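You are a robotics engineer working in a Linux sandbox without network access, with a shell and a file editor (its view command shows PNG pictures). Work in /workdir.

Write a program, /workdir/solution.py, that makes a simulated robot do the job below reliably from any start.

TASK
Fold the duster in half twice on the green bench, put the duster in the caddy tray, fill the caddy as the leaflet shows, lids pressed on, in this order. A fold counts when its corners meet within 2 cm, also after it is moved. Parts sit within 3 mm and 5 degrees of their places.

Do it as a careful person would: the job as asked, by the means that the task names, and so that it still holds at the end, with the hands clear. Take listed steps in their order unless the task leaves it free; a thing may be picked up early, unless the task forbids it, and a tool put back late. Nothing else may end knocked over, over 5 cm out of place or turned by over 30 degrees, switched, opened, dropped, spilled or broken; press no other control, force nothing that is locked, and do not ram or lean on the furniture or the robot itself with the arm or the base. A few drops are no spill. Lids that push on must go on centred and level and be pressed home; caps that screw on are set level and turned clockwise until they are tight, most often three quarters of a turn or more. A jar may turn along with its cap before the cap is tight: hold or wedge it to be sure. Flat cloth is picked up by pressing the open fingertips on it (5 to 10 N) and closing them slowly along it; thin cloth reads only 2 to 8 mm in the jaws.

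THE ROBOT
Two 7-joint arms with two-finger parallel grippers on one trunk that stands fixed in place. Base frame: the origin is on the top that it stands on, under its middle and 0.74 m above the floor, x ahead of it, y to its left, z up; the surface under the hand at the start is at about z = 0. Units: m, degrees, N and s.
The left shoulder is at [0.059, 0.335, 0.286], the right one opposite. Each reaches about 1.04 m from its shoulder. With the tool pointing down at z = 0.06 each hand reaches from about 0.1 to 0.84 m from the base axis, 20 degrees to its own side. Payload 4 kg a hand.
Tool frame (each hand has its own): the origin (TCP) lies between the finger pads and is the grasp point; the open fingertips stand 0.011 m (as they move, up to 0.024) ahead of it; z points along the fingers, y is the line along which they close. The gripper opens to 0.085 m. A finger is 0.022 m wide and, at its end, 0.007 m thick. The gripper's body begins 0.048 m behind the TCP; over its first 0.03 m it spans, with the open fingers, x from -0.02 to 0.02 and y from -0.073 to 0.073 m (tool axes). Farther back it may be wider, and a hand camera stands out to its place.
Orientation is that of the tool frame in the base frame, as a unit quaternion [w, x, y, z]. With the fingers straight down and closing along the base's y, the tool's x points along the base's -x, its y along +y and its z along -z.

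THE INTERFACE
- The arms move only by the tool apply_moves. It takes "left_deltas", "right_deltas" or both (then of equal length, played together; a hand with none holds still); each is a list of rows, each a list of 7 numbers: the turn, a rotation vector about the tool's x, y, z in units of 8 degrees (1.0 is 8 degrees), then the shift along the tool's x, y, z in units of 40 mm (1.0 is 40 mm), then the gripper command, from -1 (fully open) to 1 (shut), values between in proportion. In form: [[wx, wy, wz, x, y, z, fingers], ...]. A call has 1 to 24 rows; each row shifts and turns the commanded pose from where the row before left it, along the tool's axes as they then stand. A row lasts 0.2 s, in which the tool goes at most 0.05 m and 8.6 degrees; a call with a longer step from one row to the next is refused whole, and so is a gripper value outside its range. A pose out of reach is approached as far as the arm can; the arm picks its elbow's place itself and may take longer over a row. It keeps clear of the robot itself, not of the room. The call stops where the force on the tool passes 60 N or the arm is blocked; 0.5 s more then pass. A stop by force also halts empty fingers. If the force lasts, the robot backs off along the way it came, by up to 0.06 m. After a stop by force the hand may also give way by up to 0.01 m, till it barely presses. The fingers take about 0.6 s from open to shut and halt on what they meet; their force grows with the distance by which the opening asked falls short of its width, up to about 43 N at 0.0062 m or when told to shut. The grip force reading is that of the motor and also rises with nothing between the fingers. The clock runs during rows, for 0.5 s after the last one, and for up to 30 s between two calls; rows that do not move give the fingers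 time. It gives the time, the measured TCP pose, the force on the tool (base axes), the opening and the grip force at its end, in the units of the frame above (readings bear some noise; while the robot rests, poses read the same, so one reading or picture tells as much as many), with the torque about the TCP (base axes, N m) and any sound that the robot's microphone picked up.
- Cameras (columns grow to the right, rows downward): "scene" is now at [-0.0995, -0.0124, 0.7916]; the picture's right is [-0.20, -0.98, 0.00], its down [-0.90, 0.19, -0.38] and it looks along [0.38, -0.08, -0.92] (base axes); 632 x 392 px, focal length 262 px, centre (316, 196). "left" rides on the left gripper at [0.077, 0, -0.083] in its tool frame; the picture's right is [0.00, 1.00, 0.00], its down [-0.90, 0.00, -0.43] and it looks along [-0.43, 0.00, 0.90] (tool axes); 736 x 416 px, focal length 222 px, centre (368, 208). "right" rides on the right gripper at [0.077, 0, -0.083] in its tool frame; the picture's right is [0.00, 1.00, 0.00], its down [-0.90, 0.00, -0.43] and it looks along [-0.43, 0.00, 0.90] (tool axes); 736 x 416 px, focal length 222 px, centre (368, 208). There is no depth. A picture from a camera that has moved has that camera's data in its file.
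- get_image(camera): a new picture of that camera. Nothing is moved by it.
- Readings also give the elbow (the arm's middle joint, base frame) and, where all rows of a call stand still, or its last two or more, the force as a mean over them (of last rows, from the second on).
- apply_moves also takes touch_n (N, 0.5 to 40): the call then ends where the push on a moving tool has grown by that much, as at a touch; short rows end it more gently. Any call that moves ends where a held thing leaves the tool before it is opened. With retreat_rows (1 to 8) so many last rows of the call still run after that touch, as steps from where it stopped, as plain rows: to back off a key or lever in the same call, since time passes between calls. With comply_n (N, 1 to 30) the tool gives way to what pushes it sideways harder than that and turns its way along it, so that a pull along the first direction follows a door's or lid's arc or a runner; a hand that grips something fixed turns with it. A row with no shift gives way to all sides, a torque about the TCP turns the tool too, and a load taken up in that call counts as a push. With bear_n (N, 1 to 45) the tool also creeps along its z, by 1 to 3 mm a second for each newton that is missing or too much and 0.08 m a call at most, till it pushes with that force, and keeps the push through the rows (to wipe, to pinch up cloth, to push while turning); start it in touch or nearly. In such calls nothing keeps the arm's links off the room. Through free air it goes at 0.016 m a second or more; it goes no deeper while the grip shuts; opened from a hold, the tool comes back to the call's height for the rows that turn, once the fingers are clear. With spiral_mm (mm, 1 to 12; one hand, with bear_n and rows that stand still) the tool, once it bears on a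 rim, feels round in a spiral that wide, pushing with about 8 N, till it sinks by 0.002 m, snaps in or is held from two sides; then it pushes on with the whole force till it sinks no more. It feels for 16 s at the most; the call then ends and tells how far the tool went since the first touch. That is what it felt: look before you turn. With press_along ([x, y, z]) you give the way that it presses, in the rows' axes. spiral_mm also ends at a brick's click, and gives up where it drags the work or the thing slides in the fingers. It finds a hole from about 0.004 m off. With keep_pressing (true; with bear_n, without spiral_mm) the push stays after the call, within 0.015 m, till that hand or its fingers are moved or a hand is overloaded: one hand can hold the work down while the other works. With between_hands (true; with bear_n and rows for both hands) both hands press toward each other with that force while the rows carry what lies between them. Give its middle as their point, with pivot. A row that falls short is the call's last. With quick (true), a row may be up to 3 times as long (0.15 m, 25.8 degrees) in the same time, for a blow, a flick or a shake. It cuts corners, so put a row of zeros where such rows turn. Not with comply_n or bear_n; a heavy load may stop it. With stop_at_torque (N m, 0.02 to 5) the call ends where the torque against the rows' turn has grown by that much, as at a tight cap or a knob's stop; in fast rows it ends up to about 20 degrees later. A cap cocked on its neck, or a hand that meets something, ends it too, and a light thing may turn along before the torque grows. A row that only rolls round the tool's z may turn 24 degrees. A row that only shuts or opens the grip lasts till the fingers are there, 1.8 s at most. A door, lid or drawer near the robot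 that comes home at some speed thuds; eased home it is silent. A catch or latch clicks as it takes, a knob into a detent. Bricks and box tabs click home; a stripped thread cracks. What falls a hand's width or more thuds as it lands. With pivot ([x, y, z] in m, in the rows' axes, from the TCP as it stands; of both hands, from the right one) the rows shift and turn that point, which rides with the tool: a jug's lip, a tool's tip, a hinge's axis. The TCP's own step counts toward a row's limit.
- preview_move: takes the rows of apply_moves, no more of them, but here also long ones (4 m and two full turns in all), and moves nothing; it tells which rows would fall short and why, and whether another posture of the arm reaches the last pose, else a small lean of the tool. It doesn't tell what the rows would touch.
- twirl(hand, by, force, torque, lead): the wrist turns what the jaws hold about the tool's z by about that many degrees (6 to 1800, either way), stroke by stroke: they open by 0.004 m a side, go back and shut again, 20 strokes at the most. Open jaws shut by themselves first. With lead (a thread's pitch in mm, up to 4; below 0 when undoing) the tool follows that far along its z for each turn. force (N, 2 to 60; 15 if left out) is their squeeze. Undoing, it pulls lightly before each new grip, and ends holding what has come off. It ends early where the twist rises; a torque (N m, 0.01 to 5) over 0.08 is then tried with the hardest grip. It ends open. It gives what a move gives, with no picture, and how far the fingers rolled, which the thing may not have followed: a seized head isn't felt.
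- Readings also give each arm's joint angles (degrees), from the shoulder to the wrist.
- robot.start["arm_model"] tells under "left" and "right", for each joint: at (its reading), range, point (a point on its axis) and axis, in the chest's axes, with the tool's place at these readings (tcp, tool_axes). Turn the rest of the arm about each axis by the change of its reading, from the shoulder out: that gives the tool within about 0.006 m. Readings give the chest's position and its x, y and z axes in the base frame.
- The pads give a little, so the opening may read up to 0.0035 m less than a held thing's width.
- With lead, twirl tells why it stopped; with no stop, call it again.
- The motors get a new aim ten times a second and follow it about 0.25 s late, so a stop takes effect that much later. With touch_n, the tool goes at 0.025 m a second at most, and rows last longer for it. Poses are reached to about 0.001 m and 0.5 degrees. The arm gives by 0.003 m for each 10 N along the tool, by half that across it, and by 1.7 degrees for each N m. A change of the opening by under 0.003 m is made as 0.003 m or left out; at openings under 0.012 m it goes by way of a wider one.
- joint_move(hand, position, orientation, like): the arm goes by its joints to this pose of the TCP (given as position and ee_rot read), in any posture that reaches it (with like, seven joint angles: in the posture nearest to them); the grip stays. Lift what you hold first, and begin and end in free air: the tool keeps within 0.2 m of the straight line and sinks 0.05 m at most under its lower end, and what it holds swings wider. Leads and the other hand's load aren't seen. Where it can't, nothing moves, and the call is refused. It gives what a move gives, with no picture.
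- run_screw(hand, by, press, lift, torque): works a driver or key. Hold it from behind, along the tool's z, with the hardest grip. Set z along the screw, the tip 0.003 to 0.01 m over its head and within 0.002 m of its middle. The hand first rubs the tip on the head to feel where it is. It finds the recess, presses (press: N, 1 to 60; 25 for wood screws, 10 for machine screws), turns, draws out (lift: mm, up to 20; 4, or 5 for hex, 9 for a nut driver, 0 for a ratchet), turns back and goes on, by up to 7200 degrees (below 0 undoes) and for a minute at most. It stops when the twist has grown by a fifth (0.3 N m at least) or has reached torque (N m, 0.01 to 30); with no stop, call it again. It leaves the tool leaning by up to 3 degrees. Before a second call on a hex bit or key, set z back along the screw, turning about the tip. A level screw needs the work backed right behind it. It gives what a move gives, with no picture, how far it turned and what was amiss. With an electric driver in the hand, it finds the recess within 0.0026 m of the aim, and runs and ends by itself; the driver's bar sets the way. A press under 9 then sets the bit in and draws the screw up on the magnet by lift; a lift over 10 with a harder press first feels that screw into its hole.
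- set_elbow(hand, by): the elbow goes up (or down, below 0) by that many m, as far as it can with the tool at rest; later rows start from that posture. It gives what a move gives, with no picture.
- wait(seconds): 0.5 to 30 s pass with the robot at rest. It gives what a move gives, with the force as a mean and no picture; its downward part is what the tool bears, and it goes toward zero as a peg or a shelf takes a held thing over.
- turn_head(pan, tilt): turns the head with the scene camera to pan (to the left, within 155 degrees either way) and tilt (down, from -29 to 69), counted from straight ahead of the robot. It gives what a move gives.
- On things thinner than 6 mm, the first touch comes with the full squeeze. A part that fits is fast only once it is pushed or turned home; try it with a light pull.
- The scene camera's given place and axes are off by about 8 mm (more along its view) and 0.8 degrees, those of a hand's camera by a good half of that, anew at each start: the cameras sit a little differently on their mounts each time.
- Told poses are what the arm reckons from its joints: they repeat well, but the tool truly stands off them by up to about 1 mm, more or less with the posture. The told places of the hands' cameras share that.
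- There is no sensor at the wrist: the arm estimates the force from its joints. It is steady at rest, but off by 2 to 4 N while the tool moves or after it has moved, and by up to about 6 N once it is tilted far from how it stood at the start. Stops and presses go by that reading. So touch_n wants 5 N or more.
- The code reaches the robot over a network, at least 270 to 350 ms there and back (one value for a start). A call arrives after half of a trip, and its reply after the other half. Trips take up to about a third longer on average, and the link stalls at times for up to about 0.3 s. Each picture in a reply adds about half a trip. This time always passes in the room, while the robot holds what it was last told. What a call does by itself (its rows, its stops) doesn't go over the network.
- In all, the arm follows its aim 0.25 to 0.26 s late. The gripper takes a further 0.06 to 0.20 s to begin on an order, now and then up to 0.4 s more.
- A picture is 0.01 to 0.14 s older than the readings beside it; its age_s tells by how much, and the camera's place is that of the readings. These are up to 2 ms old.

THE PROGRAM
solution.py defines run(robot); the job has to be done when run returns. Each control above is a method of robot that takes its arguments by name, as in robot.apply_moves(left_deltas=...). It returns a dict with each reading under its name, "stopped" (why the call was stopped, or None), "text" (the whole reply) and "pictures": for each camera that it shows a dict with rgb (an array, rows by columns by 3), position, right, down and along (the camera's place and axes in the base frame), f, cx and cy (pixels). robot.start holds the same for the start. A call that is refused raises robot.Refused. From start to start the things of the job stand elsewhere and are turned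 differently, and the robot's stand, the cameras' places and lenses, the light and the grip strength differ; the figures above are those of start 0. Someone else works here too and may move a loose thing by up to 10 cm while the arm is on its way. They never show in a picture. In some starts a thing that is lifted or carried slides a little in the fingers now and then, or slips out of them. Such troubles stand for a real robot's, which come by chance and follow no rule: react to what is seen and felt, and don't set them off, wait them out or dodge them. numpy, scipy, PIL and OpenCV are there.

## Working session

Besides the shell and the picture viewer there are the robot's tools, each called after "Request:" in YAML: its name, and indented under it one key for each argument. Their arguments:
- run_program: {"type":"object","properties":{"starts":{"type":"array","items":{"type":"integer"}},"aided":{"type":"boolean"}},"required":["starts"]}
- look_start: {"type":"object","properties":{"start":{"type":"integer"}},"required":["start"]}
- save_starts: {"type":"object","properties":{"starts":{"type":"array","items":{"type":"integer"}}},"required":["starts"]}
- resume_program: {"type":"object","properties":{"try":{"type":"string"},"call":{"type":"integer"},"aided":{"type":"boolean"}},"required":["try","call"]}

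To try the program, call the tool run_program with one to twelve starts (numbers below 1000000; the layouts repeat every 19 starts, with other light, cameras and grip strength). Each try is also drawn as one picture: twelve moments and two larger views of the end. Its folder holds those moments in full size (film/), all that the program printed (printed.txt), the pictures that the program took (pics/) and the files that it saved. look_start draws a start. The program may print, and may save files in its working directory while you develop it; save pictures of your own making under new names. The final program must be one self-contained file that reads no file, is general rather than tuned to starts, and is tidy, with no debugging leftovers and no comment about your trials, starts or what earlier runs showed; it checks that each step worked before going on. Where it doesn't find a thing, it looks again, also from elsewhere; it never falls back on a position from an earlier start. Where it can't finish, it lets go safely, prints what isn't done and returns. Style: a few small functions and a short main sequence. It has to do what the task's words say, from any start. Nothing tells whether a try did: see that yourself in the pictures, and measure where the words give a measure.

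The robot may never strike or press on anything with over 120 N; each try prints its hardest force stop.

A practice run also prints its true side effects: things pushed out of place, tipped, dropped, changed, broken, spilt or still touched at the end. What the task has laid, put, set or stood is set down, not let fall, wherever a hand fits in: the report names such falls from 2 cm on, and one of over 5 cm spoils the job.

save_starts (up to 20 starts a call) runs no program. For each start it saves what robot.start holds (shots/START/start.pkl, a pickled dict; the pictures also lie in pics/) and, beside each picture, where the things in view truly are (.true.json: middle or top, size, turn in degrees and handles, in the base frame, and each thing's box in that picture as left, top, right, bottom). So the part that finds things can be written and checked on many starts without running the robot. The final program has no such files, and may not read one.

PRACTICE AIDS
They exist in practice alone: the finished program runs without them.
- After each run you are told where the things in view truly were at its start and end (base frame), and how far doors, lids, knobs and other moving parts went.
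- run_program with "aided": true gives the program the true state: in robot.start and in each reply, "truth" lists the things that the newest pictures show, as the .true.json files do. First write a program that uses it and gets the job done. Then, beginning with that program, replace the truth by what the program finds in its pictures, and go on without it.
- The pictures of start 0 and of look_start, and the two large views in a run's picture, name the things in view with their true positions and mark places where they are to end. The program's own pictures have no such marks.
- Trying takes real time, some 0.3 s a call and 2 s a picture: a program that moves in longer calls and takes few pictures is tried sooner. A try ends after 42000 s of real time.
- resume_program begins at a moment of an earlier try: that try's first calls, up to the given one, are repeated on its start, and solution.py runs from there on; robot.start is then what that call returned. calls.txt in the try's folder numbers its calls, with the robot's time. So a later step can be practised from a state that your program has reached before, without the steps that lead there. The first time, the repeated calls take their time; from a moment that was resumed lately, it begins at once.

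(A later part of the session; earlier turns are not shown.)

View /workdir/v/a.png

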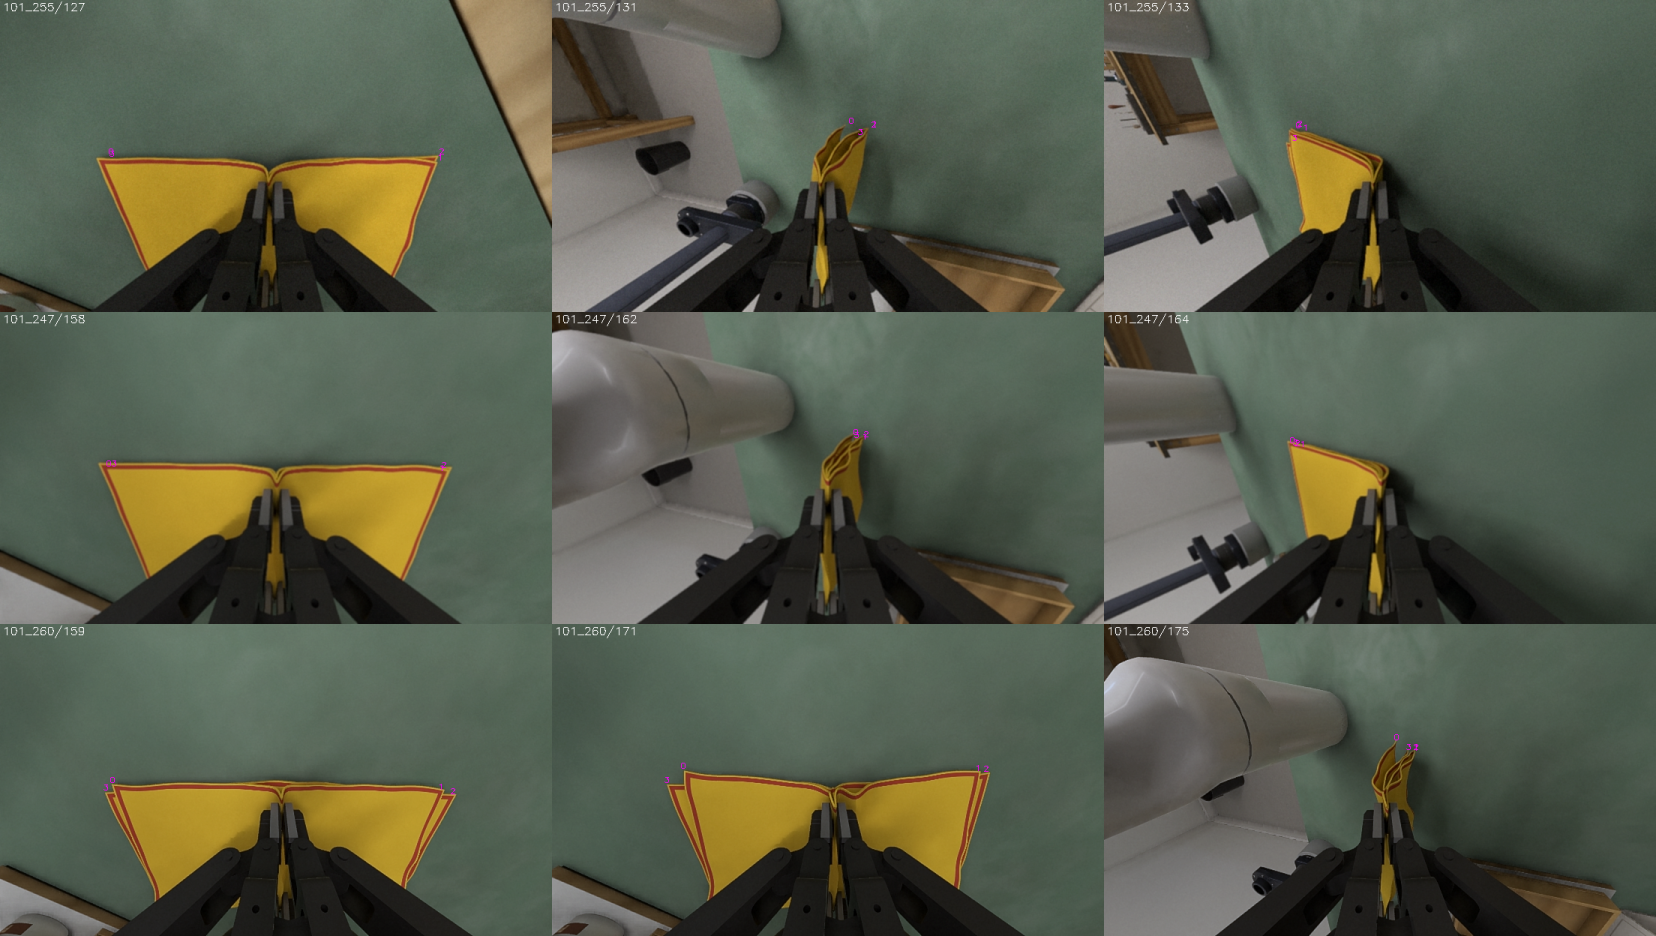

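```bash
cd /workdir && cat > dev/t_g.py <<'E'
import glob,re,sys
for run in sorted(glob.glob('runs/*_start*')):
    try: L=open(run+'/log.txt').read().splitlines()
    except: continue
    cur=None
    for l in L:
        if 'VIEW' in l:
            g=re.search(r'GAP (\S+)',l)
            if cur and any('G[' in c for c in cur): print(run[5:].replace('_start','/'),' '.join(cur),'->',g and g[1])
            cur=['g'+g[1]] if g and ' L 2 ' in l else None
        elif cur is not None and 'ACT' in l: cur.append(l.split('ACT ')[1])
E
python3 dev/t_g.py | awk '{printf "%s | ", $0; if (NR%2==0) print ""}'
```

```text
079/190 g[9,7] G[119,129,41,53] -> [10,6] | 079/191 g[8,7] G[131,120,53,46] -> 15 | 
079/192 g[7,8] G[124,131,53,31] -> 14 | 079/193 g[8,9] G[111,130,38,32] -> [13,6] | 
079/195 g[6,5] G[126,130,52,40] -> 13 | 079/197 g[7,4] G[128,128,49,52] -> 14 | 
079/198 g[8,5] G[123,129,48,44] -> 16 | 079/200 g[5,6] G[128,130,48,37] forced -> [4,5] | 
079/203 g[3,4] G[127,129,44,48] -> 12 | 079/206 g[5,4] G[129,111,40,32] forced -> [3,15] | 
094/190 g[8,5] G[32,119,129,24] G[32,121,127,24] G[35,121,126,24] G[32,121,126,24] G[38,114,117,31] -> 20 | 094/193 g[8,8] G[35,125,129,19] G[35,125,128,26] G[32,128,125,26] G[35,125,127,26] G[38,115,119,38] -> 16 | 
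094/211 g[6,8] G[35,127,129,25] G[35,127,127,25] G[32,128,127,20] G[35,125,126,25] G[38,126,124,20] G[41,114,115,40] -> 27 | 094/218 g[2,4] G[35,130,128,65] G[35,129,127,47] G[32,129,129,61] -> 13 | 
094/220 g[4,4] G[35,128,129,62] G[35,128,130,59] G[32,109,128,43] -> 110 | 094/224 g[5,6] G[35,127,130,51] G[35,128,129,48] G[32,128,129,48] -> 14 | 
097/228 g[5,6] sk2.1 G[39,126,130,57] -> 11 | 097/229 g[8,5] sk2.7 G[39,116,130,49] -> 22 | 
097/230 g[3,5] sk0.6 G[39,127,128,50] -> 12 | 097/231 g[10,9] sk3.7 G[39,114,129,40] -> 32 | 
097/234 g[9,7] sk3.0 G[39,116,129,47] -> 28 | 097/235 g[4,7] sk0.9 G[39,125,129,45] -> 14 | 
097/238 g[3,5] sk0.5 G[39,128,128,43] -> 11 | 097/242 g[5,6] sk2.7 G[39,126,130,48] -> 15 | 
097/244 g[13,7] sk3.6 G[39,116,131,57] -> 18 | 097/245 g[1,4] sk0.1 G[39,125,128,31] -> 13 | 
097/246 g[7,6] sk1.5 G[39,127,129,56] -> 19 | 101/247 g[2,4] sk1.4 G[39,128,128,43] -> 12 | 
101/248 g[31,10] sk-2.0 G[39,134,127,41] -> 22 | 101/250 g[1,4] sk0.3 G[39,129,129,56] -> 18 | 
101/251 g[11,4] sk1.1 G[39,113,128,28] G[39,113,127,37] -> 24 | 101/252 g[10,7] sk-0.3 G[39,129,129,48] -> 12 | 
101/253 g[2,3] sk1.1 G[39,127,128,44] -> 15 | 101/255 g[2,2] sk-0.1 G[39,126,128,37] -> 36 | 
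101/256 g[2,3] sk0.0 G[39,128,129,64] -> 15 | 101/258 g[11,2] sk-0.6 G[39,130,127,51] -> 13 | 
101/259 g[5,10] sk-2.0 G[39,129,123,35] -> 19 | 101/260 g[4,3] sk1.8 G[39,127,129,24] G[39,115,114,37] -> 26 | 
101/262 g[5,4] sk0.5 G[39,128,128,43] -> 15 | 
```

```bash
cd /workdir && for f in $(grep -l '# lifted' runs/*/log.txt); do echo "$(dirname $f | cut -c6-) $(grep -m1 ACT $f | cut -c13-) $(grep '# lifted' $f | head -1| cut -c22-140)"; done; grep -h '# start' runs/*/log.txt | cut -c9-150 | sort | uniq -c | head; ls dev/exp*.py | tr '\n' ' '
```

```text
064_start183 up=30,back=3 35 [0.0035, 0.0035] u [133,132,-128,-110] v [29,23,28,32] z [3,1,1,4]
065_start183 up=30,back=30 33 [0.0043, 0.0035] u [123,132,-129,-115] v [30,19,21,23] z [2,1,1,5]
066_start183 up=18,back=18 33 [0.0035, 0.0032] u [133,130,-132,-110] v [28,25,22,28] z [3,1,1,4]
067_start183 up=18,back=18,steps=1,stop=1 41 [0.0032, 0.0035] u [133,136,-126,-117] v [24,14,30,31] z [2,1,1,4]
068_start183 inl=13 32 [0.0029, 0.0035] u [132,133,-119,-108] v [20,13,21,22] z [3,1,1,4]
070_start183 inl=18,lo=30,ro=36 32 [0.0023, 0.0029] u [133,139,-144,-132] v [20,8,11,15] z [2,1,1,5]
075_start10 up=30 32 [0.0036, 0.0048] u [-135,125,131,-132] v [25,23,25,22] z [3,4,1,1]
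080_start193 s=0 [0.0058, 0.0032] u [-136,117,127,-132] v [21,26,31,18] z [3,3,1,1] tip [-1,0,14]
081_start193 s=-5 [0.0026, 0.0032] u [-136,126,144,-142] v [20,19,16,8] z [3,2,1,1] tip [-5,0,13]
082_start193 s=5 [0.0048, 0.0032] u [-129,122,137,-124] v [28,21,22,24] z [3,3,1,1] tip [4,-1,13]
083_start193 yaw=15 [0.0048, 0.0032] u [-132,120,127,-129] v [25,23,27,20] z [3,3,1,1] tip [-1,-1,14]
084_start193 yaw=-15 [0.0019, 0.0032] u [-131,125,144,-128] v [25,18,15,19] z [3,2,1,1] tip [-1,0,12]
085_start193 i=-8 [0.0058, 0.0032] u [-134,118,125,-133] v [23,26,31,17] z [3,3,1,1] tip [0,8,14]
086_start193 i=10 [0.0035, 0.0032] u [-135,110,129,-130] v [21,24,26,17] z [3,3,1,1] tip [-1,-11,13]
087_start206 s=0 [0.004, 0.0032] u [135,132,-129,-110] v [21,20,26,27] z [2,1,1,3] tip [0,0,12]
088_start206 yaw=-15 [0.004, 0.0032] u [121,132,-127,-118] v [35,21,27,26] z [1,1,1,3] tip [1,-1,13]
089_start206 yaw=-10,i=-4 [0.0036, 0.0032] u [132,132,-128,-114] v [24,20,28,26] z [2,1,1,3] tip [1,4,13]
090_start206 o=32 [0.0036, 0.0032] u [135,135,-131,-127] v [21,18,28,26] z [2,1,1,3] tip [0,0,12]
091_start206 f=2 [0.0044, 0.0032] u [135,132,-129,-109] v [21,19,26,26] z [3,1,1,3] tip [0,0,13]
092_start206 f=10 [0.004, 0.0032] u [135,132,-130,-110] v [20,18,26,27] z [3,1,1,3] tip [0,-1,10]
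093_start206 s=-4 [0.004, 0.0032] u [130,127,-130,-119] v [25,23,24,24] z [3,1,1,3] tip [-4,0,12]
      1     # start 19 [0.0455, 0.0447] u [151,146,-151,-146] v [17,10,9,11] z [2,1,1,3]
      1     # start 19 [0.0456, 0.0452] u [-149,145,152,-143] v [22,14,18,20] z [3,5,1,1]
      1     # start 19 [0.0456, 0.0452] u [-149,146,152,-143] v [23,14,17,20] z [3,5,1,1]
      1     # start 19 [0.0456, 0.0452] u [-150,145,151,-144] v [23,14,18,20] z [3,5,1,1]
      1     # start 20 [0.0455, 0.0447] u [150,145,-152,-147] v [27,21,19,21] z [2,1,1,3]
      1     # start 20 [0.0455, 0.0447] u [150,146,-151,-146] v [27,20,19,21] z [2,1,1,3]
      1     # start 20 [0.0455, 0.0447] u [151,146,-151,-146] v [15,8,7,9] z [2,1,1,3]
      1     # start 20 [0.0455, 0.0447] u [151,146,-151,-146] v [20,13,12,14] z [2,1,1,3]
      2     # start 20 [0.0455, 0.0447] u [151,146,-151,-146] v [27,20,19,21] z [2,1,1,3]
      1     # start 20 [0.0456, 0.0452] u [-149,146,152,-143] v [28,19,23,25] z [3,5,1,1]
dev/exp1.py dev/exp10.py dev/exp11.py dev/exp12.py dev/exp13.py dev/exp14.py dev/exp15.py dev/exp16.py dev/exp17.py dev/exp18.py dev/exp19.py dev/exp2.py dev/exp20.py dev/exp21.py dev/exp22.py dev/exp23.py dev/exp24.py dev/exp25.py dev/exp26.py dev/exp27.py dev/exp28.py dev/exp3.py dev/exp30.py dev/exp31.py dev/exp32.py dev/exp33.py dev/exp34.py dev/exp35.py dev/exp4.py dev/exp5.py dev/exp6.py dev/exp7.py dev/exp8.py dev/exp9.py dev/exp_base.py dev/exp_res.py 
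```

```bash
cd /workdir && for f in 22 23 24 25 26 27 28 31; do echo "#### $f"; grep -vE '^\s*$' dev/exp$f.py | cut -c1-170 | head -22; done | head -150; grep -il -E 'walk|zip' dev/*.py
```

```text
#### 22
import os
S=int(os.getcwd().split('start')[1]); VAR=(S//19)%3
EX={'n':0,'v':0}
def peel(rig,view,p,point,goal,tilt,high):
    way=unit(level(goal-p)); out=heading(point); end=35
    def held(q,h,a,t): return {"left":(level(q,h),a+270 if tilt else a+180,0,-t)}
    z=p[2]
    if tilt:
        zz=z-0.004
        pre=[held(p+0.03*out,zz+0.04,point,tilt),held(p+0.004*out,zz,point,tilt),held(p-0.016*out,zz,point,tilt)]; op=0.035
    else:
        pre=[held(p-0.012*out,z+0.05,point,0),held(p-0.012*out,z+0.02,point,0),held(p-0.012*out,z-0.008,point,0)]; op=0.04
    path=[held(p+0.0*out,z+0.04,point,tilt),held(p+0.04*way,high,(point+end)/2,tilt*.8),held(p+0.1*way,high,end,tilt*.7),held(goal-0.04*way,0.025,end,tilt*.7),held(goal,0
    M=holding(rig,pre+path); log('  z axes',[mm(m['left'][:3,2]) for m in (M[2],M[-1])])
    off=stepped(M[-1],0.012*heading(end),0.02*heading(end)+0.02*Z,0.06*Z+0.02*heading(end))
    rig.jaws({"left":op}); rig.travel("left",*[m['left'] for m in M+off])
    rig.glide({"left":[m['left'] for m in M[1:3]]},0.04)
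    cnote(rig,'at',['left'])
    rig.jaws({"left":0},6); cnote(rig,'shut',['left'])
    carry(rig,M[3:6],0.08); cnote(rig,'up',['left']); rig.robot.get_image(camera='scene')
    carry(rig,M[6:],0.08); cnote(rig,'laid',['left'])
    release(rig,off)
#### 23
_peel=peel
def peel(rig,corner):
    if which(rig) not in (1,12,16,18): log('FALSE PEEL'); raise SystemExit
    return _peel(rig,corner)
_drag=drag_along
def drag_along(rig,*a):
    if which(rig) not in (1,12,16,18): raise SystemExit
    return _drag(rig,*a)
#### 24
import fcntl
def pop():
    with open('/workdir/dev/queue.txt','r+') as f:
        fcntl.flock(f,fcntl.LOCK_EX); L=f.read().splitlines(); f.seek(0); f.truncate(); f.write('\n'.join(L[1:])+'\n')
    return L[0].split()
def tuck(rig,view,k):
    """outline point of the fold nearest to true corner k, and outward normal"""
    C,t=tc(rig); normals,hem=view.rim
    bare=ndimage.binary_opening(~hem,np.ones(15)); i=np.argmin(norm(view.outline-C[k])+9*~bare)
    near=bare&(norm(view.outline-view.outline[i])<.03)
    out=unit(normals[near].sum(axis=0)); p=view.outline[near].mean(axis=0); p=p+out*((view.outline[near]-p)@out).max()
    log('  tuck',k,mm(p),round(bearing(out)),'depth',mm((p-C[k])@out)); return level(p),out
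def yaw_across(out): return (bearing(out)-35)%180+125
def roll(rig,view,p,out,force=8,n=2):
    yaw=yaw_across(out); up=lambda q,z: upright(rig,[level(q,z)],[yaw])
    come_down(rig,view,up(p-.012*out,.001),[up(p-.08*out,.001)],0)
    for i in range(int(n)):
        q=p-(.012+.014*i)*out
        if i: rig.glide({'left':[shifted(rig.tool('left'),.012*Z),up(q,.016)['left'],up(q,.006)['left']]},.05)
        rig.play({"left": [[0] * 6 + [1]] * 6}, bear_n=force)
        rig.glide({"left": [up(q-.03*out,.001)['left']]}, 0.03, bear_n=force)
        cnote(rig,'rolled',['left'])
#### 25
import fcntl
def pop():
    with open('/workdir/dev/queue.txt','r+') as f:
        fcntl.flock(f,fcntl.LOCK_EX); L=f.read().splitlines(); f.seek(0); f.truncate(); f.write('\n'.join(L[1:])+'\n')
    return L[0].split()
EX=dict(up=30,back=3,lo=40,ro=45,rf=7,lf=5,stop=0,inl=25,inr=12,wait=40)
def pins(rig,tag,grips):
    rig.robot.get_image(camera='left'); C,t=tc(rig); a,b=(apply(grips[h],Z*fingertip(0)) for h in HANDS); v=unit(level(a-b)); u=np.cross(v,Z)
    log('    #',tag,rig.robot.n,[rig.width(h) for h in HANDS],'u',mm((C-a)@u),'v',mm((C-a)@v),'z',mm(C[:,2]))
def take_both_layers(rig, grips):
    def move(hand, height): rig.glide({hand: [shifted(grips[hand], height/1000 * Z)]}, 0.05)
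    pins(rig,'start',grips)
    if EX.get('both'):
        rig.jaws({'left':EX['lo']/1000,'right':EX['ro']/1000})
        if 'pre' in EX:
            move('left',40); f=on_top(rig,['right'],EX['rf']); rub(rig,['right'],EX['pre']/1000,f)
            if 're' in EX: move('right',30); move('right',3); rub(rig,['right'],EX['re']/1000,f)
            pins(rig,'right',grips); move('left',5)
        rows={h:np.c_[np.zeros((16,6)),np.pad(np.linspace(rig.command(h),1,12),(3,1),'edge')] for h in HANDS}; rig.opening.update(dict.fromkeys(HANDS,0))
        with suppress(Slipped): rig.play(rows,bear_n=EX['lf'])
        rig.play(dict.fromkeys(HANDS, [[0] * 6 + [1]])); pins(rig,'left',grips)
        if rig.width('left')<.0028: raise SystemExit
#### 26
import fcntl
def pop():
    with open('/workdir/dev/queue.txt','r+') as f:
        fcntl.flock(f,fcntl.LOCK_EX); L=f.read().splitlines(); f.seek(0); f.truncate(); f.write('\n'.join(L[1:])+'\n')
    return L[0].split()
EX.update(lead=3,inl=17,lf=7,bias=2)
_take=take_both_layers
def take_both_layers(rig,grips):
    lead=int(EX['lead']); start=rig.command('left'); rig.opening.update(dict.fromkeys(HANDS,0)); ramp=np.linspace(start,1,10)
    rows={h:np.c_[np.zeros((14+lead,6)),np.pad(ramp,pad,'edge')] for h,pad in (('left',(3+lead,1)),('right',(3,1+lead)))}
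    with suppress(Slipped): rig.play(rows,bear_n=EX['lf'])
    rig.play(dict.fromkeys(HANDS, [[0] * 6 + [1]])); w=[rig.width(h) for h in HANDS]
    cnote(rig,'pinched',HANDS)
    rig.glide({h:[shifted(grips[h],.015*Z)] for h in HANDS},.05); log('ACT W'+mm(np.r_[w,[rig.width(h) for h in HANDS]]*10))
    if rig.width('left')<.0029 or rig.width('right')<.0022:
        log('ACT redo'); rig.glide({h:[shifted(grips[h],.003*Z)] for h in HANDS},.05); rub(rig,HANDS,.045,7)
        rig.glide({h:[shifted(grips[h],z*Z)] for h,z in zip(HANDS,(.04,.006))},.05); _take(rig,grips)
_halving=halving
def halving(rig,tips,end,angle): return _halving(rig,tips+EX['bias']/1000*heading(bearing(tips[0]-tips[1])+90),end,angle)
def fold_again(rig, view):
    ends = (view.quad + np.roll(view.quad, -1, axis=0))[np.argsort(view.size)[2:]] / 2
    ends, end = ends[np.argsort(ends @ view.folds().sum(axis=0))], beside(rig, (rig.room.board[0, 3] + 0.39) / 2, 0.31)
#### 27
import fcntl
def pop():
    with open('/workdir/dev/queue.txt','r+') as f:
        fcntl.flock(f,fcntl.LOCK_EX); L=f.read().splitlines(); f.seek(0); f.truncate(); f.write('\n'.join(L[1:])+'\n')
    return L[0].split()
EX=dict(t0=5,t1=15,f=5,o=42,a=9,b=27,again=0)
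def stow(rig, view):
    corner = view.quad[np.argmax(view.quad @ view.folds().sum(axis=0))]
    way = unit(level(corner - view.middle))
    def held(point, height, angle, tilt):
        return {"right": (level(point, height), angle + 270, 0, -tilt)}
    path = (-0.1, 0.175, 0.09, -70, 20), (-0.08, 0.072, 0.09, -62, 25), (0.002, 0.031, 0.06, -34, 28), (0.05, 0.022, 0.031, -38, 25)
    grip, shut, *moves = holding(rig, [held(corner - EX['a']/1000 * way, 0, bearing(way), EX['t0']), held(corner - EX['b']/1000 * way, 0.005, bearing(way), EX['t1']),
                                       held(corner, 0.03, bearing(way), 15),
                                       *(held(apply(rig.room.caddy, (x, y, 0)), *rest) for x, y, *rest in path)], square=True)
    off = stepped(moves[-1], 0.008 * heading(-45), 0.012 * heading(-45) + 0.02 * Z, 0.06 * Z)
    stand_aside(rig)
    come_down(rig, view, grip, moves + off, EX['o']/1000)
    log('  force',rig.force('right'))
    shut_on(rig, ["right"], EX['f'], shut); cnote(rig, '# right', ["right"], 'right')
    carry(rig, moves[:1], 0.08); cnote(rig, '# right', ["right"], 'right')
    carry(rig, moves[1:3], 0.08); cnote(rig, '# right', ["right"], 'right')
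#### 28
_tbl=take_both_layers
def take_both_layers(rig,grips):
    ok=_tbl(rig,grips)
    if which(rig) in (0,2,3,5) and not EX.get('forced'): EX['forced']=1; log('ACT forced'); return False
    return ok
#### 31
def pins(rig,tag,grips):
    C,t=tc(rig); a=tips_of(rig)[0]; u=heading(45); v=heading(135); U=(C-a)@u; o=np.lexsort((-C[:,2],U<0))
    log('    #',tag,rig.robot.n,[rig.width(h) for h in HANDS],'u',mm(U),'v',mm((C-a)@v),'z',mm(C[:,2]))
def take_both_layers(rig, grips):
    def move(hand, height):
        rig.glide({hand: [shifted(grips[hand], height * Z)]}, 0.05)
    move("left", 0.045)
    shut_on(rig, ["right"], on_top(rig, ["right"], 7))
    for k,opening in enumerate((32,32,35,32,38,41) if which(rig)%2 else (35,35,32,35,38,41)):
        rig.jaws({"left": opening/1000})
        for step in (("right", 0.03), ("right", 0.003), ("left", 0.005)):
            move(*step)
        rig.robot.get_image(camera='left'); pins(rig,'before',grips)
        shut_on(rig, ["left"], force := on_top(rig, ["left"], 5))
        move("left", 0.015)
        hems = hem_distances(look(rig, "left"), tips_of(rig)); pins(rig,'after',grips)
        log('ACT G' + mm([opening/1000, *hems, rig.width('left') * 10]))
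        if rig.width("left") > 0.003 and k>1:
            EX['n']=max(EX['n'],18); return
dev/cloth_notes.py
dev/dups.py
dev/ed.py
dev/exp1.py
dev/exp2.py
dev/exp26.py
dev/exp5.py
dev/exp7.py
dev/fallback_043.py
dev/old_80_v10.py
dev/old_80_v11.py
dev/old_80_v2.py
dev/old_80_v4.py
dev/old_80_v5.py
dev/old_80_v8.py
dev/old_80_v9.py
dev/old_85_flip.py
dev/old_85_sled.py
dev/old_85_v10.py
dev/old_85_v11.py
dev/old_85_v12.py
dev/old_85_v13.py
dev/old_85_v2.py
dev/old_85_v3.py
dev/old_85_v4.py
dev/old_85_v5.py
dev/old_85_v6.py
dev/old_85_v7.py
dev/old_85_v8.py
dev/old_85_v9.py
dev/t_dry.py
dev/t_f3.py
dev/t_f5.py
dev/t_f6.py
dev/t_f7.py
dev/t_f8.py
dev/t_gap2.py
dev/t_lay.py
dev/t_plan2.py
dev/t_stow.py
dev/why.py
```

```bash
cd /workdir && cat src/30_rig.py; cat dev/exp16.py dev/exp34.py dev/exp33.py dev/build.sh
```

```text
class Rig:
    """The robot with what it knows of its surroundings: it plans, moves and looks."""

    def __init__(self, robot):
        self.robot, self.state = robot, robot.start
        self.arms = {h: Arm(robot.start["arm_model"][h], robot.start["chest position"]) for h in HANDS}
        self.opening = dict.fromkeys(HANDS, FULL_OPEN)      # the opening last asked for
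        self.mount = {}                                     # corrections before and after a camera's told place
        self.white = {}                                     # each camera's white balance
        self.room, self.parts, self.heard = None, [], []

    def tool(self, hand):
        w, x, y, z = self.state[hand + "_ee_rot"]
        return pose(self.state[hand + "_position"], Rotation.from_quat([x, y, z, w]).as_matrix())

    def joints(self, hand):
        return np.radians(self.state[hand + "_joint angles"])

    def width(self, hand):
        return self.state[hand + "_grip_width"]

    def force(self, hand):
        return np.array(self.state[hand + "_wrist_force"])

    # planning

    def body(self, hand, q):
        tool, points, _ = self.arms[hand].forward(q)
        return arm_balls(points[:, [1, 3, 5]], tool, hand_balls(self.opening[hand]))

    def gaps(self, centres, radii, ignore=()):
        """Smallest gap from sets of balls to the room and the loose things."""
        distances = [self.room.distance(centres)]
        for part in self.parts:
            if part.frame is not None and part not in ignore:
                distances.append(part.shape.solids[0].distance(apply(inv(part.frame), centres)))
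        return (np.min(distances, axis=0) - radii).min(axis=-1)

    def own_gaps(self, centres, radii):
        """Smallest gap from an arm to both shoulder columns and to itself."""
        columns = np.array([self.arms[h].points[1] - Z * z for h in HANDS for z in np.arange(0, 0.29, 0.04)])
        return np.minimum(ball_gap(centres[:, 11:], radii[11:], columns, np.full(len(columns), 0.056)),
                          ball_gap(centres[:, 21:], radii[21:], centres[:, :7], np.full(7, 0.055)))

    def clearance(self, hand, q, ignore=()):
        """Smallest gap to the room, the loose things and the robot itself, per posture. Parts or hands may be ignored."""
        centres, radii = self.body(hand, q)
        gaps, other = [self.gaps(centres, radii, ignore), self.own_gaps(centres, radii)], HANDS[hand == "left"]
        if other not in ignore:
            gaps.append(ball_gap(centres, radii + 0.01, *self.body(other, self.joints(other)[None])))
        return np.min(gaps, axis=0)

    def stances(self, holds, square):
        """Poses for a series of holds, each of which gives per hand the place of the shut fingertips, yaw, lean and roll.

        As far as reach and room demand, a hand leans and rolls further, by the same all through; a square hand only leans.
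        Also gives the worst shortfall, in metres."""
        hands, shut = list(holds[0]), hand_balls(0.02)[hand_balls(0.02)[:, 2] < -0.015]

        def poses(extra):
            return [np.array([pose(tip, downward(yaw, lean + more[0], roll + more[1])) @ pose(-Z * fingertip(0))
                              for tip, yaw, lean, roll in (hold[hand] for hold in holds)])
                    for hand, more in zip(hands, extra.reshape(-1, 2) * [1, not square])]

        def shortfalls(extra):
            bodies, short = [], []
            for hand, tools in zip(hands, poses(extra)):
                joints = self.arms[hand].elbow_up(tools)
                centres, radii = arm_balls(joints, tools, shut)
                span = norm(joints[:, 2] - joints[:, 0])
                short += [span - 0.68, 0.31 - span, 0.012 - (self.room.distance(centres) - radii).min(axis=1)]
                bodies += [centres, radii]
            return np.maximum(short + ([0.03 - ball_gap(*bodies)] if len(hands) > 1 else []), 0).ravel()

        extra = optimize.least_squares(lambda x: np.r_[x, 5000 * shortfalls(x)], np.zeros(2 * len(hands)), max_nfev=40).x
        return [dict(zip(hands, frames)) for frames in zip(*poses(extra))], shortfalls(extra).max()

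    def follow(self, hand, q, rows, gap, ignore=()):
        """Trace rows from each posture; gives the postures on the way and the joint slack (below 0: no good)."""
        arm, trace, fine = self.arms[hand], [q], np.ones(len(q), bool)
        for frame in rows[1:]:
            q = q.copy()
            if fine.any():
                q[fine], fine[fine] = arm.solve(frame, q[fine], 6)
            fine &= np.abs(q - trace[-1]).max(axis=1) < 0.45
            trace.append(q)
        trace, ramp = np.stack(trace, axis=1), 0.003 * (np.arange(len(rows)) - 2)
        slack = np.where(fine, arm.slack(trace[:, 1:]).min(axis=1), -1)
        for i in np.flatnonzero(slack > 0):
            gaps = self.clearance(hand, trace[i], ignore)
            if (gaps < np.minimum(gap, np.minimum(gaps[0] + ramp, max(gaps[-1], 0.007) + ramp[::-1]))).any():
                slack[i] = -1
        return trace, slack

    def traces(self, hand, rows, ignore=()):
        """The ways in which the arm can play these rows, best first, and their merits."""
        arm, q = self.arms[hand], self.arms[hand].postures(rows[0])
        q = q[(arm.slack(q) > 0) & (self.clearance(hand, q, ignore) > 0.002)] if len(q) else q
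        if len(q) == 0:
            return q[:, None], []
        trace, slack = self.follow(hand, q, rows, -0.002, ignore)
        elbows = arm.forward(trace.reshape(-1, 7))[1][:, 3].reshape(len(q), -1, 3)
        merit = (np.minimum(slack, 20) + 40 * elbows[:, 0, 2] + 400 * self.room.distance(elbows).min(axis=1).clip(max=0.125)
                 - 3 * np.abs(q - self.joints(hand)).max(axis=1))
        order = [i for i in np.argsort(-merit) if slack[i] > 0]
        return trace[order], merit[order]

    def way(self, hand, frames, ignore=()):
        """A clear way to the first pose, in a posture from which straight moves lead through the others, or None.

        It has three parts: straight legs, postures to swing through, and straight legs again."""
        here, q, work = self.tool(hand), self.joints(hand)[None], rough_rows(frames)[0]
        for top in (0, 0.1, 0.135, 0.17, 0.22):
            legs = [raised(here, top), raised(frames[0], top), frames[0]]
            trace, slack = self.follow(hand, q, rough_rows([here, *legs])[0], 0.012)
            if slack[0] > 0 and self.follow(hand, trace[:, -1], work, -0.002, ignore)[1][0] > 2:
                return legs, [], []
        for start, end in ((0.15, 0.15), (0.15, 0), (0, 0.15), (0.25, 0.15)):
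            trace, slack = self.follow(hand, q, rough_rows([here, raised(here, start)])[0], 0.012)
            goals = self.traces(hand, rough_rows([raised(frames[0], end), *frames])[0], ignore)[0][:, 0]
            if (slack[0] > 0 or start == 0) and (swings := self.swing_route(hand, trace[0, -1], goals)):
                return [raised(here, start)], swings, [raised(frames[0], end), frames[0]]
        return None

    def paired_postures(self, paths):
        """Postures from which both arms can play their paths together without meeting."""
        options = [self.traces(h, rows, ignore=HANDS) for h, rows in zip(HANDS, rough_rows(*(paths[h] for h in HANDS)))]
        bodies = [[self.body(h, trace[::2]) for trace in traces[:20]] for h, (traces, _) in zip(HANDS, options)]
        best, chosen = -np.inf, None
        for (i, left), (j, right) in itertools.product(*map(enumerate, bodies)):
            merit = options[0][1][i] + options[1][1][j]
            if merit + 30 > best and (gap := ball_gap(*left, *right).min()) > 0.012 and merit + min(500 * gap, 30) > best:
                best, chosen = merit + min(500 * gap, 30), {"left": options[0][0][i, 0], "right": options[1][0][j, 0]}
        return chosen

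    def swing_route(self, hand, q, goals):
        """Postures, joined by clear joint moves, that lead from one to any of the goal postures."""
        if len(goals) == 0:
            return None
        arm, rng = self.arms[hand], np.random.default_rng(1)
        gaps = [self.clearance(hand, p[None])[0] for p in (q, goals[0])]

        def clear(a, b, margin):
            path = np.linspace(a, b, 3 + int(np.abs(b - a).max() / 0.06))
            away = np.minimum(np.abs(path - q).max(axis=1), np.abs(path[:, None] - np.array(goals)).max(axis=2).min(axis=1))
            return (self.clearance(hand, path) > np.minimum(margin, min(gaps) - 0.004 + 0.1 * away)).all()

        for goal in goals[:8]:
            if clear(q, goal, 0.025):
                return [goal]
        for margin in (0.025, 0.008):
            trees = [[q]], [[goal] for goal in goals[:8]]    # routes that lead away from either end
            for attempt in range(500):
                middle = q + rng.random() * (goals[attempt % len(goals[:8])] - q) + np.radians([0, -15, 0, 0, 0, 0, 0])
                via = np.clip(middle + rng.normal(0, 0.15 + attempt / 700, 7), arm.low + 0.2, arm.high - 0.2)
                if self.clearance(hand, via[None])[0] > margin:
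                    nearest = [sorted(tree, key=lambda route: len(route) + 2 * norm(route[-1] - via))[:2] for tree in trees]
                    out, back = (next((route + [via] for route in routes if clear(route[-1], via, margin)), None) for routes in nearest)
                    if out and back:
                        return out[1:-1] + back[::-1]
                    if out or back:
                        trees[not out].append(out or back)
        return None

    # moving

    def command(self, hand):
        return 1 - 2 * self.opening[hand] / FULL_OPEN

    def play(self, rows, **options):
        """Run rows, and make sure that nothing cut them short but a touch or a seat that they felt for."""
        for first in range(0, len(next(iter(rows.values()))), 24):
            self.state = self.robot.apply_moves(
                **{h + "_deltas": np.asarray(r, float)[first:first + 24].tolist() for h, r in rows.items()}, **options)
            self.heard.append(str(self.state.get("heard")))
            stop = self.state["stopped"] or next((f"{k}: {v}" for k, v in self.state.items() if "out of reach" in k), None)
            if stop and ("as much as was asked" in stop or "it sank" in stop):
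                return True
            if stop:
                raise (Slipped if "left the tool" in stop else Trouble)(stop)
        return False

    def glide(self, paths, speed=0.15, spin=30, **options):
        """Move hands together along straight legs, starting and ending gently. Tells whether a touch ended it."""
        frames = spaced([np.array([self.tool(h), *p]) for h, p in paths.items()], speed, spin, ease="touch_n" not in options)
        rows = {}
        for hand, path in zip(paths, frames):
            steps = inv(path[:-1]) @ path[1:]
            rows[hand] = np.c_[Rotation.from_matrix(steps[:, :3, :3]).as_rotvec(degrees=True) / 8, steps[:, :3, 3] / 0.04,
                               np.full(len(steps), self.command(hand))]
        return self.play(rows, **options)

    def jaws(self, openings, rows=1, **options):
        """Bring the fingers to these openings, spread over so many rows."""
        moves = {}
        for hand, opening in openings.items():
            before = 1 - 2 * min(self.width(hand), FULL_OPEN) / FULL_OPEN
            self.opening[hand] = opening
            moves[hand] = np.c_[np.zeros((rows, 6)), np.linspace(before, self.command(hand), rows + 1)[1:].clip(-1, 1)]
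        self.play(moves, **options)

    def swing(self, hand, goal):
        """Go to a posture by the joints, in pieces short enough to stay near the straight line."""
        q = self.joints(hand)
        tools = self.arms[hand].forward(np.linspace(q, goal, 15))[0]
        line = np.linspace(tools[0, :3, 3], tools[-1, :3, 3], 15)
        if norm(tools[:, :3, 3] - line).max() > 0.14 or tools[:, 2, 3].min() < line[:, 2].min() - 0.035:
            self.swing(hand, (q + goal) / 2)
            return self.swing(hand, goal)
        x, y, z, w = Rotation.from_matrix(tools[-1, :3, :3]).as_quat().tolist()
        try:
            self.state = self.robot.joint_move(hand=hand, position=tools[-1, :3, 3].tolist(), orientation=[w, x, y, z],
                                               like=np.degrees(goal).tolist())
        except self.robot.Refused as refusal:
            raise Trouble(f"joint move refused: {refusal}") from None
        if self.state["stopped"]:
            raise Trouble(self.state["stopped"])

    def go(self, hand, way):
        before, swings, after = way
        if len(before) and np.abs(np.array(before) - self.tool(hand)).max() > 0.002:
            self.glide({hand: before}, 0.2, 40)
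        for q in swings:
            self.swing(hand, q)
        if len(after):
            self.glide({hand: after}, 0.2, 40)

    def travel(self, hand, *frames, ignore=()):
        """Go through free air to the first pose, ready to go on through the others."""
        if not (way := self.way(hand, frames, ignore)):
            raise NoRoom(f"the {hand} arm has no clear way to {frames[0][:3, 3].round(2)}")
        self.go(hand, way)

    def line_up(self, paths):
        """Bring one hand or both to the start of their paths."""
        if len(paths) == 1:
            return self.travel(*paths, *next(iter(paths.values())))
        goals = self.paired_postures(paths)
        for hand in HANDS:
            if not goals or not (swings := self.swing_route(hand, self.joints(hand), [goals[hand]])):
                raise NoRoom("the arms cannot work together there")
            self.go(hand, ([], swings, paths[hand][:1]))

    def settle(self, hand, frame, within=0.0005):
        """Take out what is left of the error after a move."""
        for _ in range(3):
            error = inv(self.tool(hand)) @ frame
            if norm(error[:3, 3]) < within and Rotation.from_matrix(error[:3, :3]).magnitude() < 12 * within:
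                return
            self.glide({hand: [frame]}, 0.05, 15)


EX={'n':0}
_overview=overview
def overview(*a,**k):
    EX['n']+=1
    if EX['n']>20: raise SystemExit
    return _overview(*a,**k)
def fill_caddy(rig): pass
_run=run
def run(robot):
    import resource
    with suppress(SystemExit): _run(robot)
    log('RSS',resource.getrusage(resource.RUSAGE_SELF).ru_maxrss//1000)
def stow(rig,view): raise SystemExit
@guarded
def run(robot):
    src,n=open('/workdir/dev/queue.txt').read().split(); rig,m=resumed(robot,src); EX['n']=20-int(n)
    do_duster(rig,m)
#!/bin/bash
cd /workdir; cat $(ls src/*.py | grep -v 99_) dev/devlib.py "$@" > solution.py; python3 -m py_compile solution.py
python3 dev/dups.py; python3 -m pyflakes solution.py 2>/dev/null | grep -i undefined; true
```

```bash
cd /workdir && sed -n 1,120p src/10_geom.py | grep -A7 -E '^def (about|spun|downward|fingertip|spaced|raised)' ; cat dev/devlib.py | head -60
```

```text
def raised(frame, height):
    return shifted(frame, Z * max(height - frame[2, 3], 0))


def spun(degrees, axis=Z):
    return pose((0, 0, 0), turn(axis, degrees))


def about(point, motion):
    return pose(point) @ motion @ pose(-point)


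def apply(frame, points):
    return np.asarray(points) @ np.swapaxes(frame[..., :3, :3], -1, -2) + (
        frame[..., None, :3, 3] if frame.ndim > 2 else frame[:3, 3])

--
def downward(yaw=0.0, lean=0.0, roll=0.0):
    """Tool axes with the fingers down. The camera looks towards `yaw`; `lean` tips the fingers that way too."""
    return Rotation.from_euler("ZXY", [yaw, roll, -lean], degrees=True).as_matrix() * [-1, 1, -1]


def spaced(frames, speed, spin, ease=True):
    """Cut a path of poses per hand into rows of 0.2 s that all hands play together."""
    legs = [np.maximum(norm(np.diff(f[:, :3, 3], axis=0)) / speed, np.degrees(Rotation.from_matrix(
        np.swapaxes(f[:-1, :3, :3], 1, 2) @ f[1:, :3, :3]).magnitude()) / spin) for f in frames]
    times = np.r_[0, np.cumsum(np.max(legs, axis=0) + 1e-5)]
    count = int(np.ceil(times[-1] / 0.2 * (4 / 3 if ease else 1)))
    middle = np.arange(count) + 0.5
    pace = np.minimum(1, np.minimum(middle, count - middle) * 4 / count) if ease else np.ones(count)
import pickle, time, sys
_T0=time.time()
_LOG=open('log.txt','w') if __name__!='__main__' else sys.stdout
def log(*a):
    print(f'[{time.time()-_T0:5.0f}]',*[np.round(x,4).tolist() if isinstance(x,(np.ndarray,np.floating,float)) else x for x in a],file=_LOG,flush=True)
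class Spy:
    def __init__(s,robot):
        s._r=robot; s.start=robot.start; s.Refused=robot.Refused; s.n=0; s.truth=robot.start.get('truth'); s.f=open('calls.pkl','wb'); s.t=0
        pickle.dump(('start',{},{k:v for k,v in robot.start.items() if k!='pictures'}),s.f)
    def __getattr__(s,n):
        def f(**kw):
            s.n+=1
            r=getattr(s._r,n)(**kw)
            s.t=r.get('time_s',s.t)
            if 'truth' in r and r['pictures']: s.truth=r['truth']
            d={k:v for k,v in r.items() if k!='pictures'}; d['cams']={c:{k:v for k,v in p.items() if k!='rgb'} for c,p in r['pictures'].items()}
            pickle.dump((n,kw,d),s.f); s.f.flush()
            if r.get('stopped') and 'as much' not in r['stopped']: log('  call',s.n,r['stopped'])
            for k,v in r.items():
                if 'sound' in k or 'heard' in k or 'out of reach' in k: log('  call',s.n,k,v)
            return r
        return f
def true_things(rig,name):
    T=rig.robot.truth; T=T['things'] if isinstance(T,dict) else T
    return [t for t in T if t['name']==name]
def true_duster(rig,cam='scene',tag=''):
    rig.robot.get_image(camera=cam); t=true_things(rig,'duster')
    if t:
        C=np.array(t[0]['own_corners']); log(tag,'call',rig.robot.n,'t',rig.robot.t,'duster',t[0]['own_corners'],t[0]['lies_open'],t[0]['top_z']); return C
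def info(rig,h,tag=''):
    L=rig.state; log(tag,h,'call',rig.robot.n,'t',L['time_s'],'p',L[h+'_position'],'F',L[h+'_wrist_force'],'w',L[h+'_grip_width'],'g',L[h+'_gripper_force'],'J',L[h+'_joint angles'])
```

```bash
cd /workdir && grep -A5 'def fingertip' src/*.py; cat > dev/exp36.py <<'E'
import fcntl
def pop():
    with open('/workdir/dev/queue.txt','r+') as f:
        fcntl.flock(f,fcntl.LOCK_EX); L=f.read().splitlines(); f.seek(0); f.truncate(); f.write('\n'.join(L[1:])+'\n')
    return L[0].split()
EX.update(ro=45,up=30,tilt=0,hold=0,lo=39,f=5,zip=0,zz=5,off=0)
def pins(rig,tag,grips):
    rig.robot.get_image(camera='left'); C,t=tc(rig); a,b=(apply(grips[h],Z*fingertip(0)) for h in HANDS); v=unit(level(a-b)); u=np.cross(v,Z)
    log('    #',tag,rig.robot.n,mm([rig.width(h)*10 for h in HANDS]),'u',mm((C-a)@u),'v',mm((C-a)@v),'z',mm(C[:,2]))
def take_both_layers(rig, grips):
    tips=dict(zip(HANDS,(apply(grips[h],Z*fingertip(0)) for h in HANDS))); d=level(tips['left']-tips['right']); v=unit(d); u=np.cross(v,Z)
    def at(hand,z,tilt=0,inw=0): return shifted(about(tips[hand],spun(tilt,u))@grips[hand],(z*Z-inw*v)/1000)
    rig.glide({'left':[at('left',50)]},.05)
    shut_on(rig, ["right"], on_top(rig, ["right"], 7)); pins(rig,'right',grips)
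    rig.jaws({"left": EX['lo']/1000})
    rig.glide({'right':[at('right',EX['up'],EX['tilt'])]},.05); pins(rig,'up',grips)
    if EX['zip']:
        inw=norm(d)*1000-48; zz=EX['zz']
        rig.glide({'left':[at('left',50,-8,inw-12),at('left',zz+3,-8,inw)]},.05)
        rig.jaws({'left':EX['zip']/1000},5); pins(rig,'in',grips)
        with suppress(Slipped): rig.glide({'left':[at('left',zz)],'right':[at('right',zz)]},.03)
        rig.glide({'left':[at('left',zz)],'right':[at('right',zz)]},.03); pins(rig,'slid',grips)
        rig.jaws({'left':0},4); rig.play({'left':[[0]*6+[1]]})
    else:
        if not EX['hold']: rig.glide({'right':[at('right',3)]},.05); pins(rig,'arch',grips)
        rig.glide({'left':[at('left',5)]},.05)
        if EX['f']: shut_on(rig, ["left"], on_top(rig, ["left"], EX['f']))
        else: rig.jaws({'left':0},10); rig.play({'left':[[0]*6+[1]]})
    rig.glide({h:[at(h,20)] for h in HANDS},.05); pins(rig,'lifted',grips)
def halving2(rig, tips, end, angle, d):
    middle, line, back = tips.mean(axis=0), tips[0] - tips[1], heading(angle + 90)
    start, close, turned = end + 0.19 * back, norm(line) < 0.135, norm(line) * heading(angle)
    trail = (0.19, 0.165-d, 17), (0.18, 0.142-d, 17), (0.125, 0.12-d, 17), (0.095, 0.096-.8*d, 25), (0.04, 0.04, 35), (0, 0.013, 35)
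    path = [(middle, 0, line, 0), (middle, 0.05, line, 0), ((middle + start) / 2, 0.17-d, line, 8),
            (start, 0.17-d, norm(line) * unit(line + turned), 17), *((end + left * back, height, turned, tilt) for left, height, tilt in trail)]
    grips, *moves = holding(rig, [abreast(*place, close, tilt) for *place, tilt in path], square=True)
    return grips, moves[:4], moves[4:], stepped(moves[-1], -(0.022+d) * back, 0.02 * Z - (0.022+d) * back, 0.06 * Z)
def fold_again(rig, view):
    args=pop(); log('ACT',','.join(args)); EX.update({a.split('=')[0]:float(a.split('=')[1]) for a in args})
    ends = (view.quad + np.roll(view.quad, -1, axis=0))[np.argsort(view.size)[2:]] / 2
    ends, end = ends[np.argsort(ends @ view.folds().sum(axis=0))], beside(rig, (rig.room.board[0, 3] + 0.39) / 2, 0.31)
    log('ACT sk%.1f' % (1000 * (lower_middle(view, ends[0], unit(ends[1] - ends[0])) - ends[0]) @ heading(45)))
    grips, up, down, off = halving2(rig, ends + np.outer([-0.025, 0.012], unit(ends[0] - ends[1]))+EX['off']/1000*heading(45), end, 88, .014*(EX['ro']>55))
    EX['n']=19
    come_down(rig, view, grips, up + down + off, EX['ro']/1000)
    take_both_layers(rig, grips)
    lay(rig, up, down, off)
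    return end + 0.06 * heading(170)
_advance=advance
def advance(rig,view,attempt):
    if EX['n']>=20: raise SystemExit
    return _advance(rig,view,attempt)
E
cat > dev/queue.txt <<'E'
up=15 tilt=20 hold=1 lo=60 f=0
up=15 tilt=20 hold=1 lo=39
up=30 tilt=20 lo=39
up=30 tilt=20 lo=30
ro=64 lo=46
ro=64 lo=56
ro=64 tilt=20 lo=38
ro=64 tilt=20 lo=50
up=10 tilt=22 zip=13 lo=45
ro=64 up=3 tilt=22 zip=13 lo=45
up=22 tilt=22 zip=13 zz=15 lo=55
ro=64 up=10 tilt=20 hold=1 lo=60 f=0
E
bash dev/build.sh dev/notes.py dev/exp16.py dev/exp36.py
```

```text
src/20_arm.py:def fingertip(opening):
src/20_arm.py-    """How far the fingertips stand ahead of the TCP."""
src/20_arm.py-    return float(np.interp(opening, [0, 0.02, 0.04, 0.06, 0.075, 0.085], [0.0245, 0.0242, 0.0227, 0.0195, 0.0153, 0.011]))
src/20_arm.py-
src/20_arm.py-
src/20_arm.py-def hand_balls(opening):
DUPLICATES ['overview', 'take_both_layers', 'fold_again', 'advance', 'fill_caddy', 'run']
```

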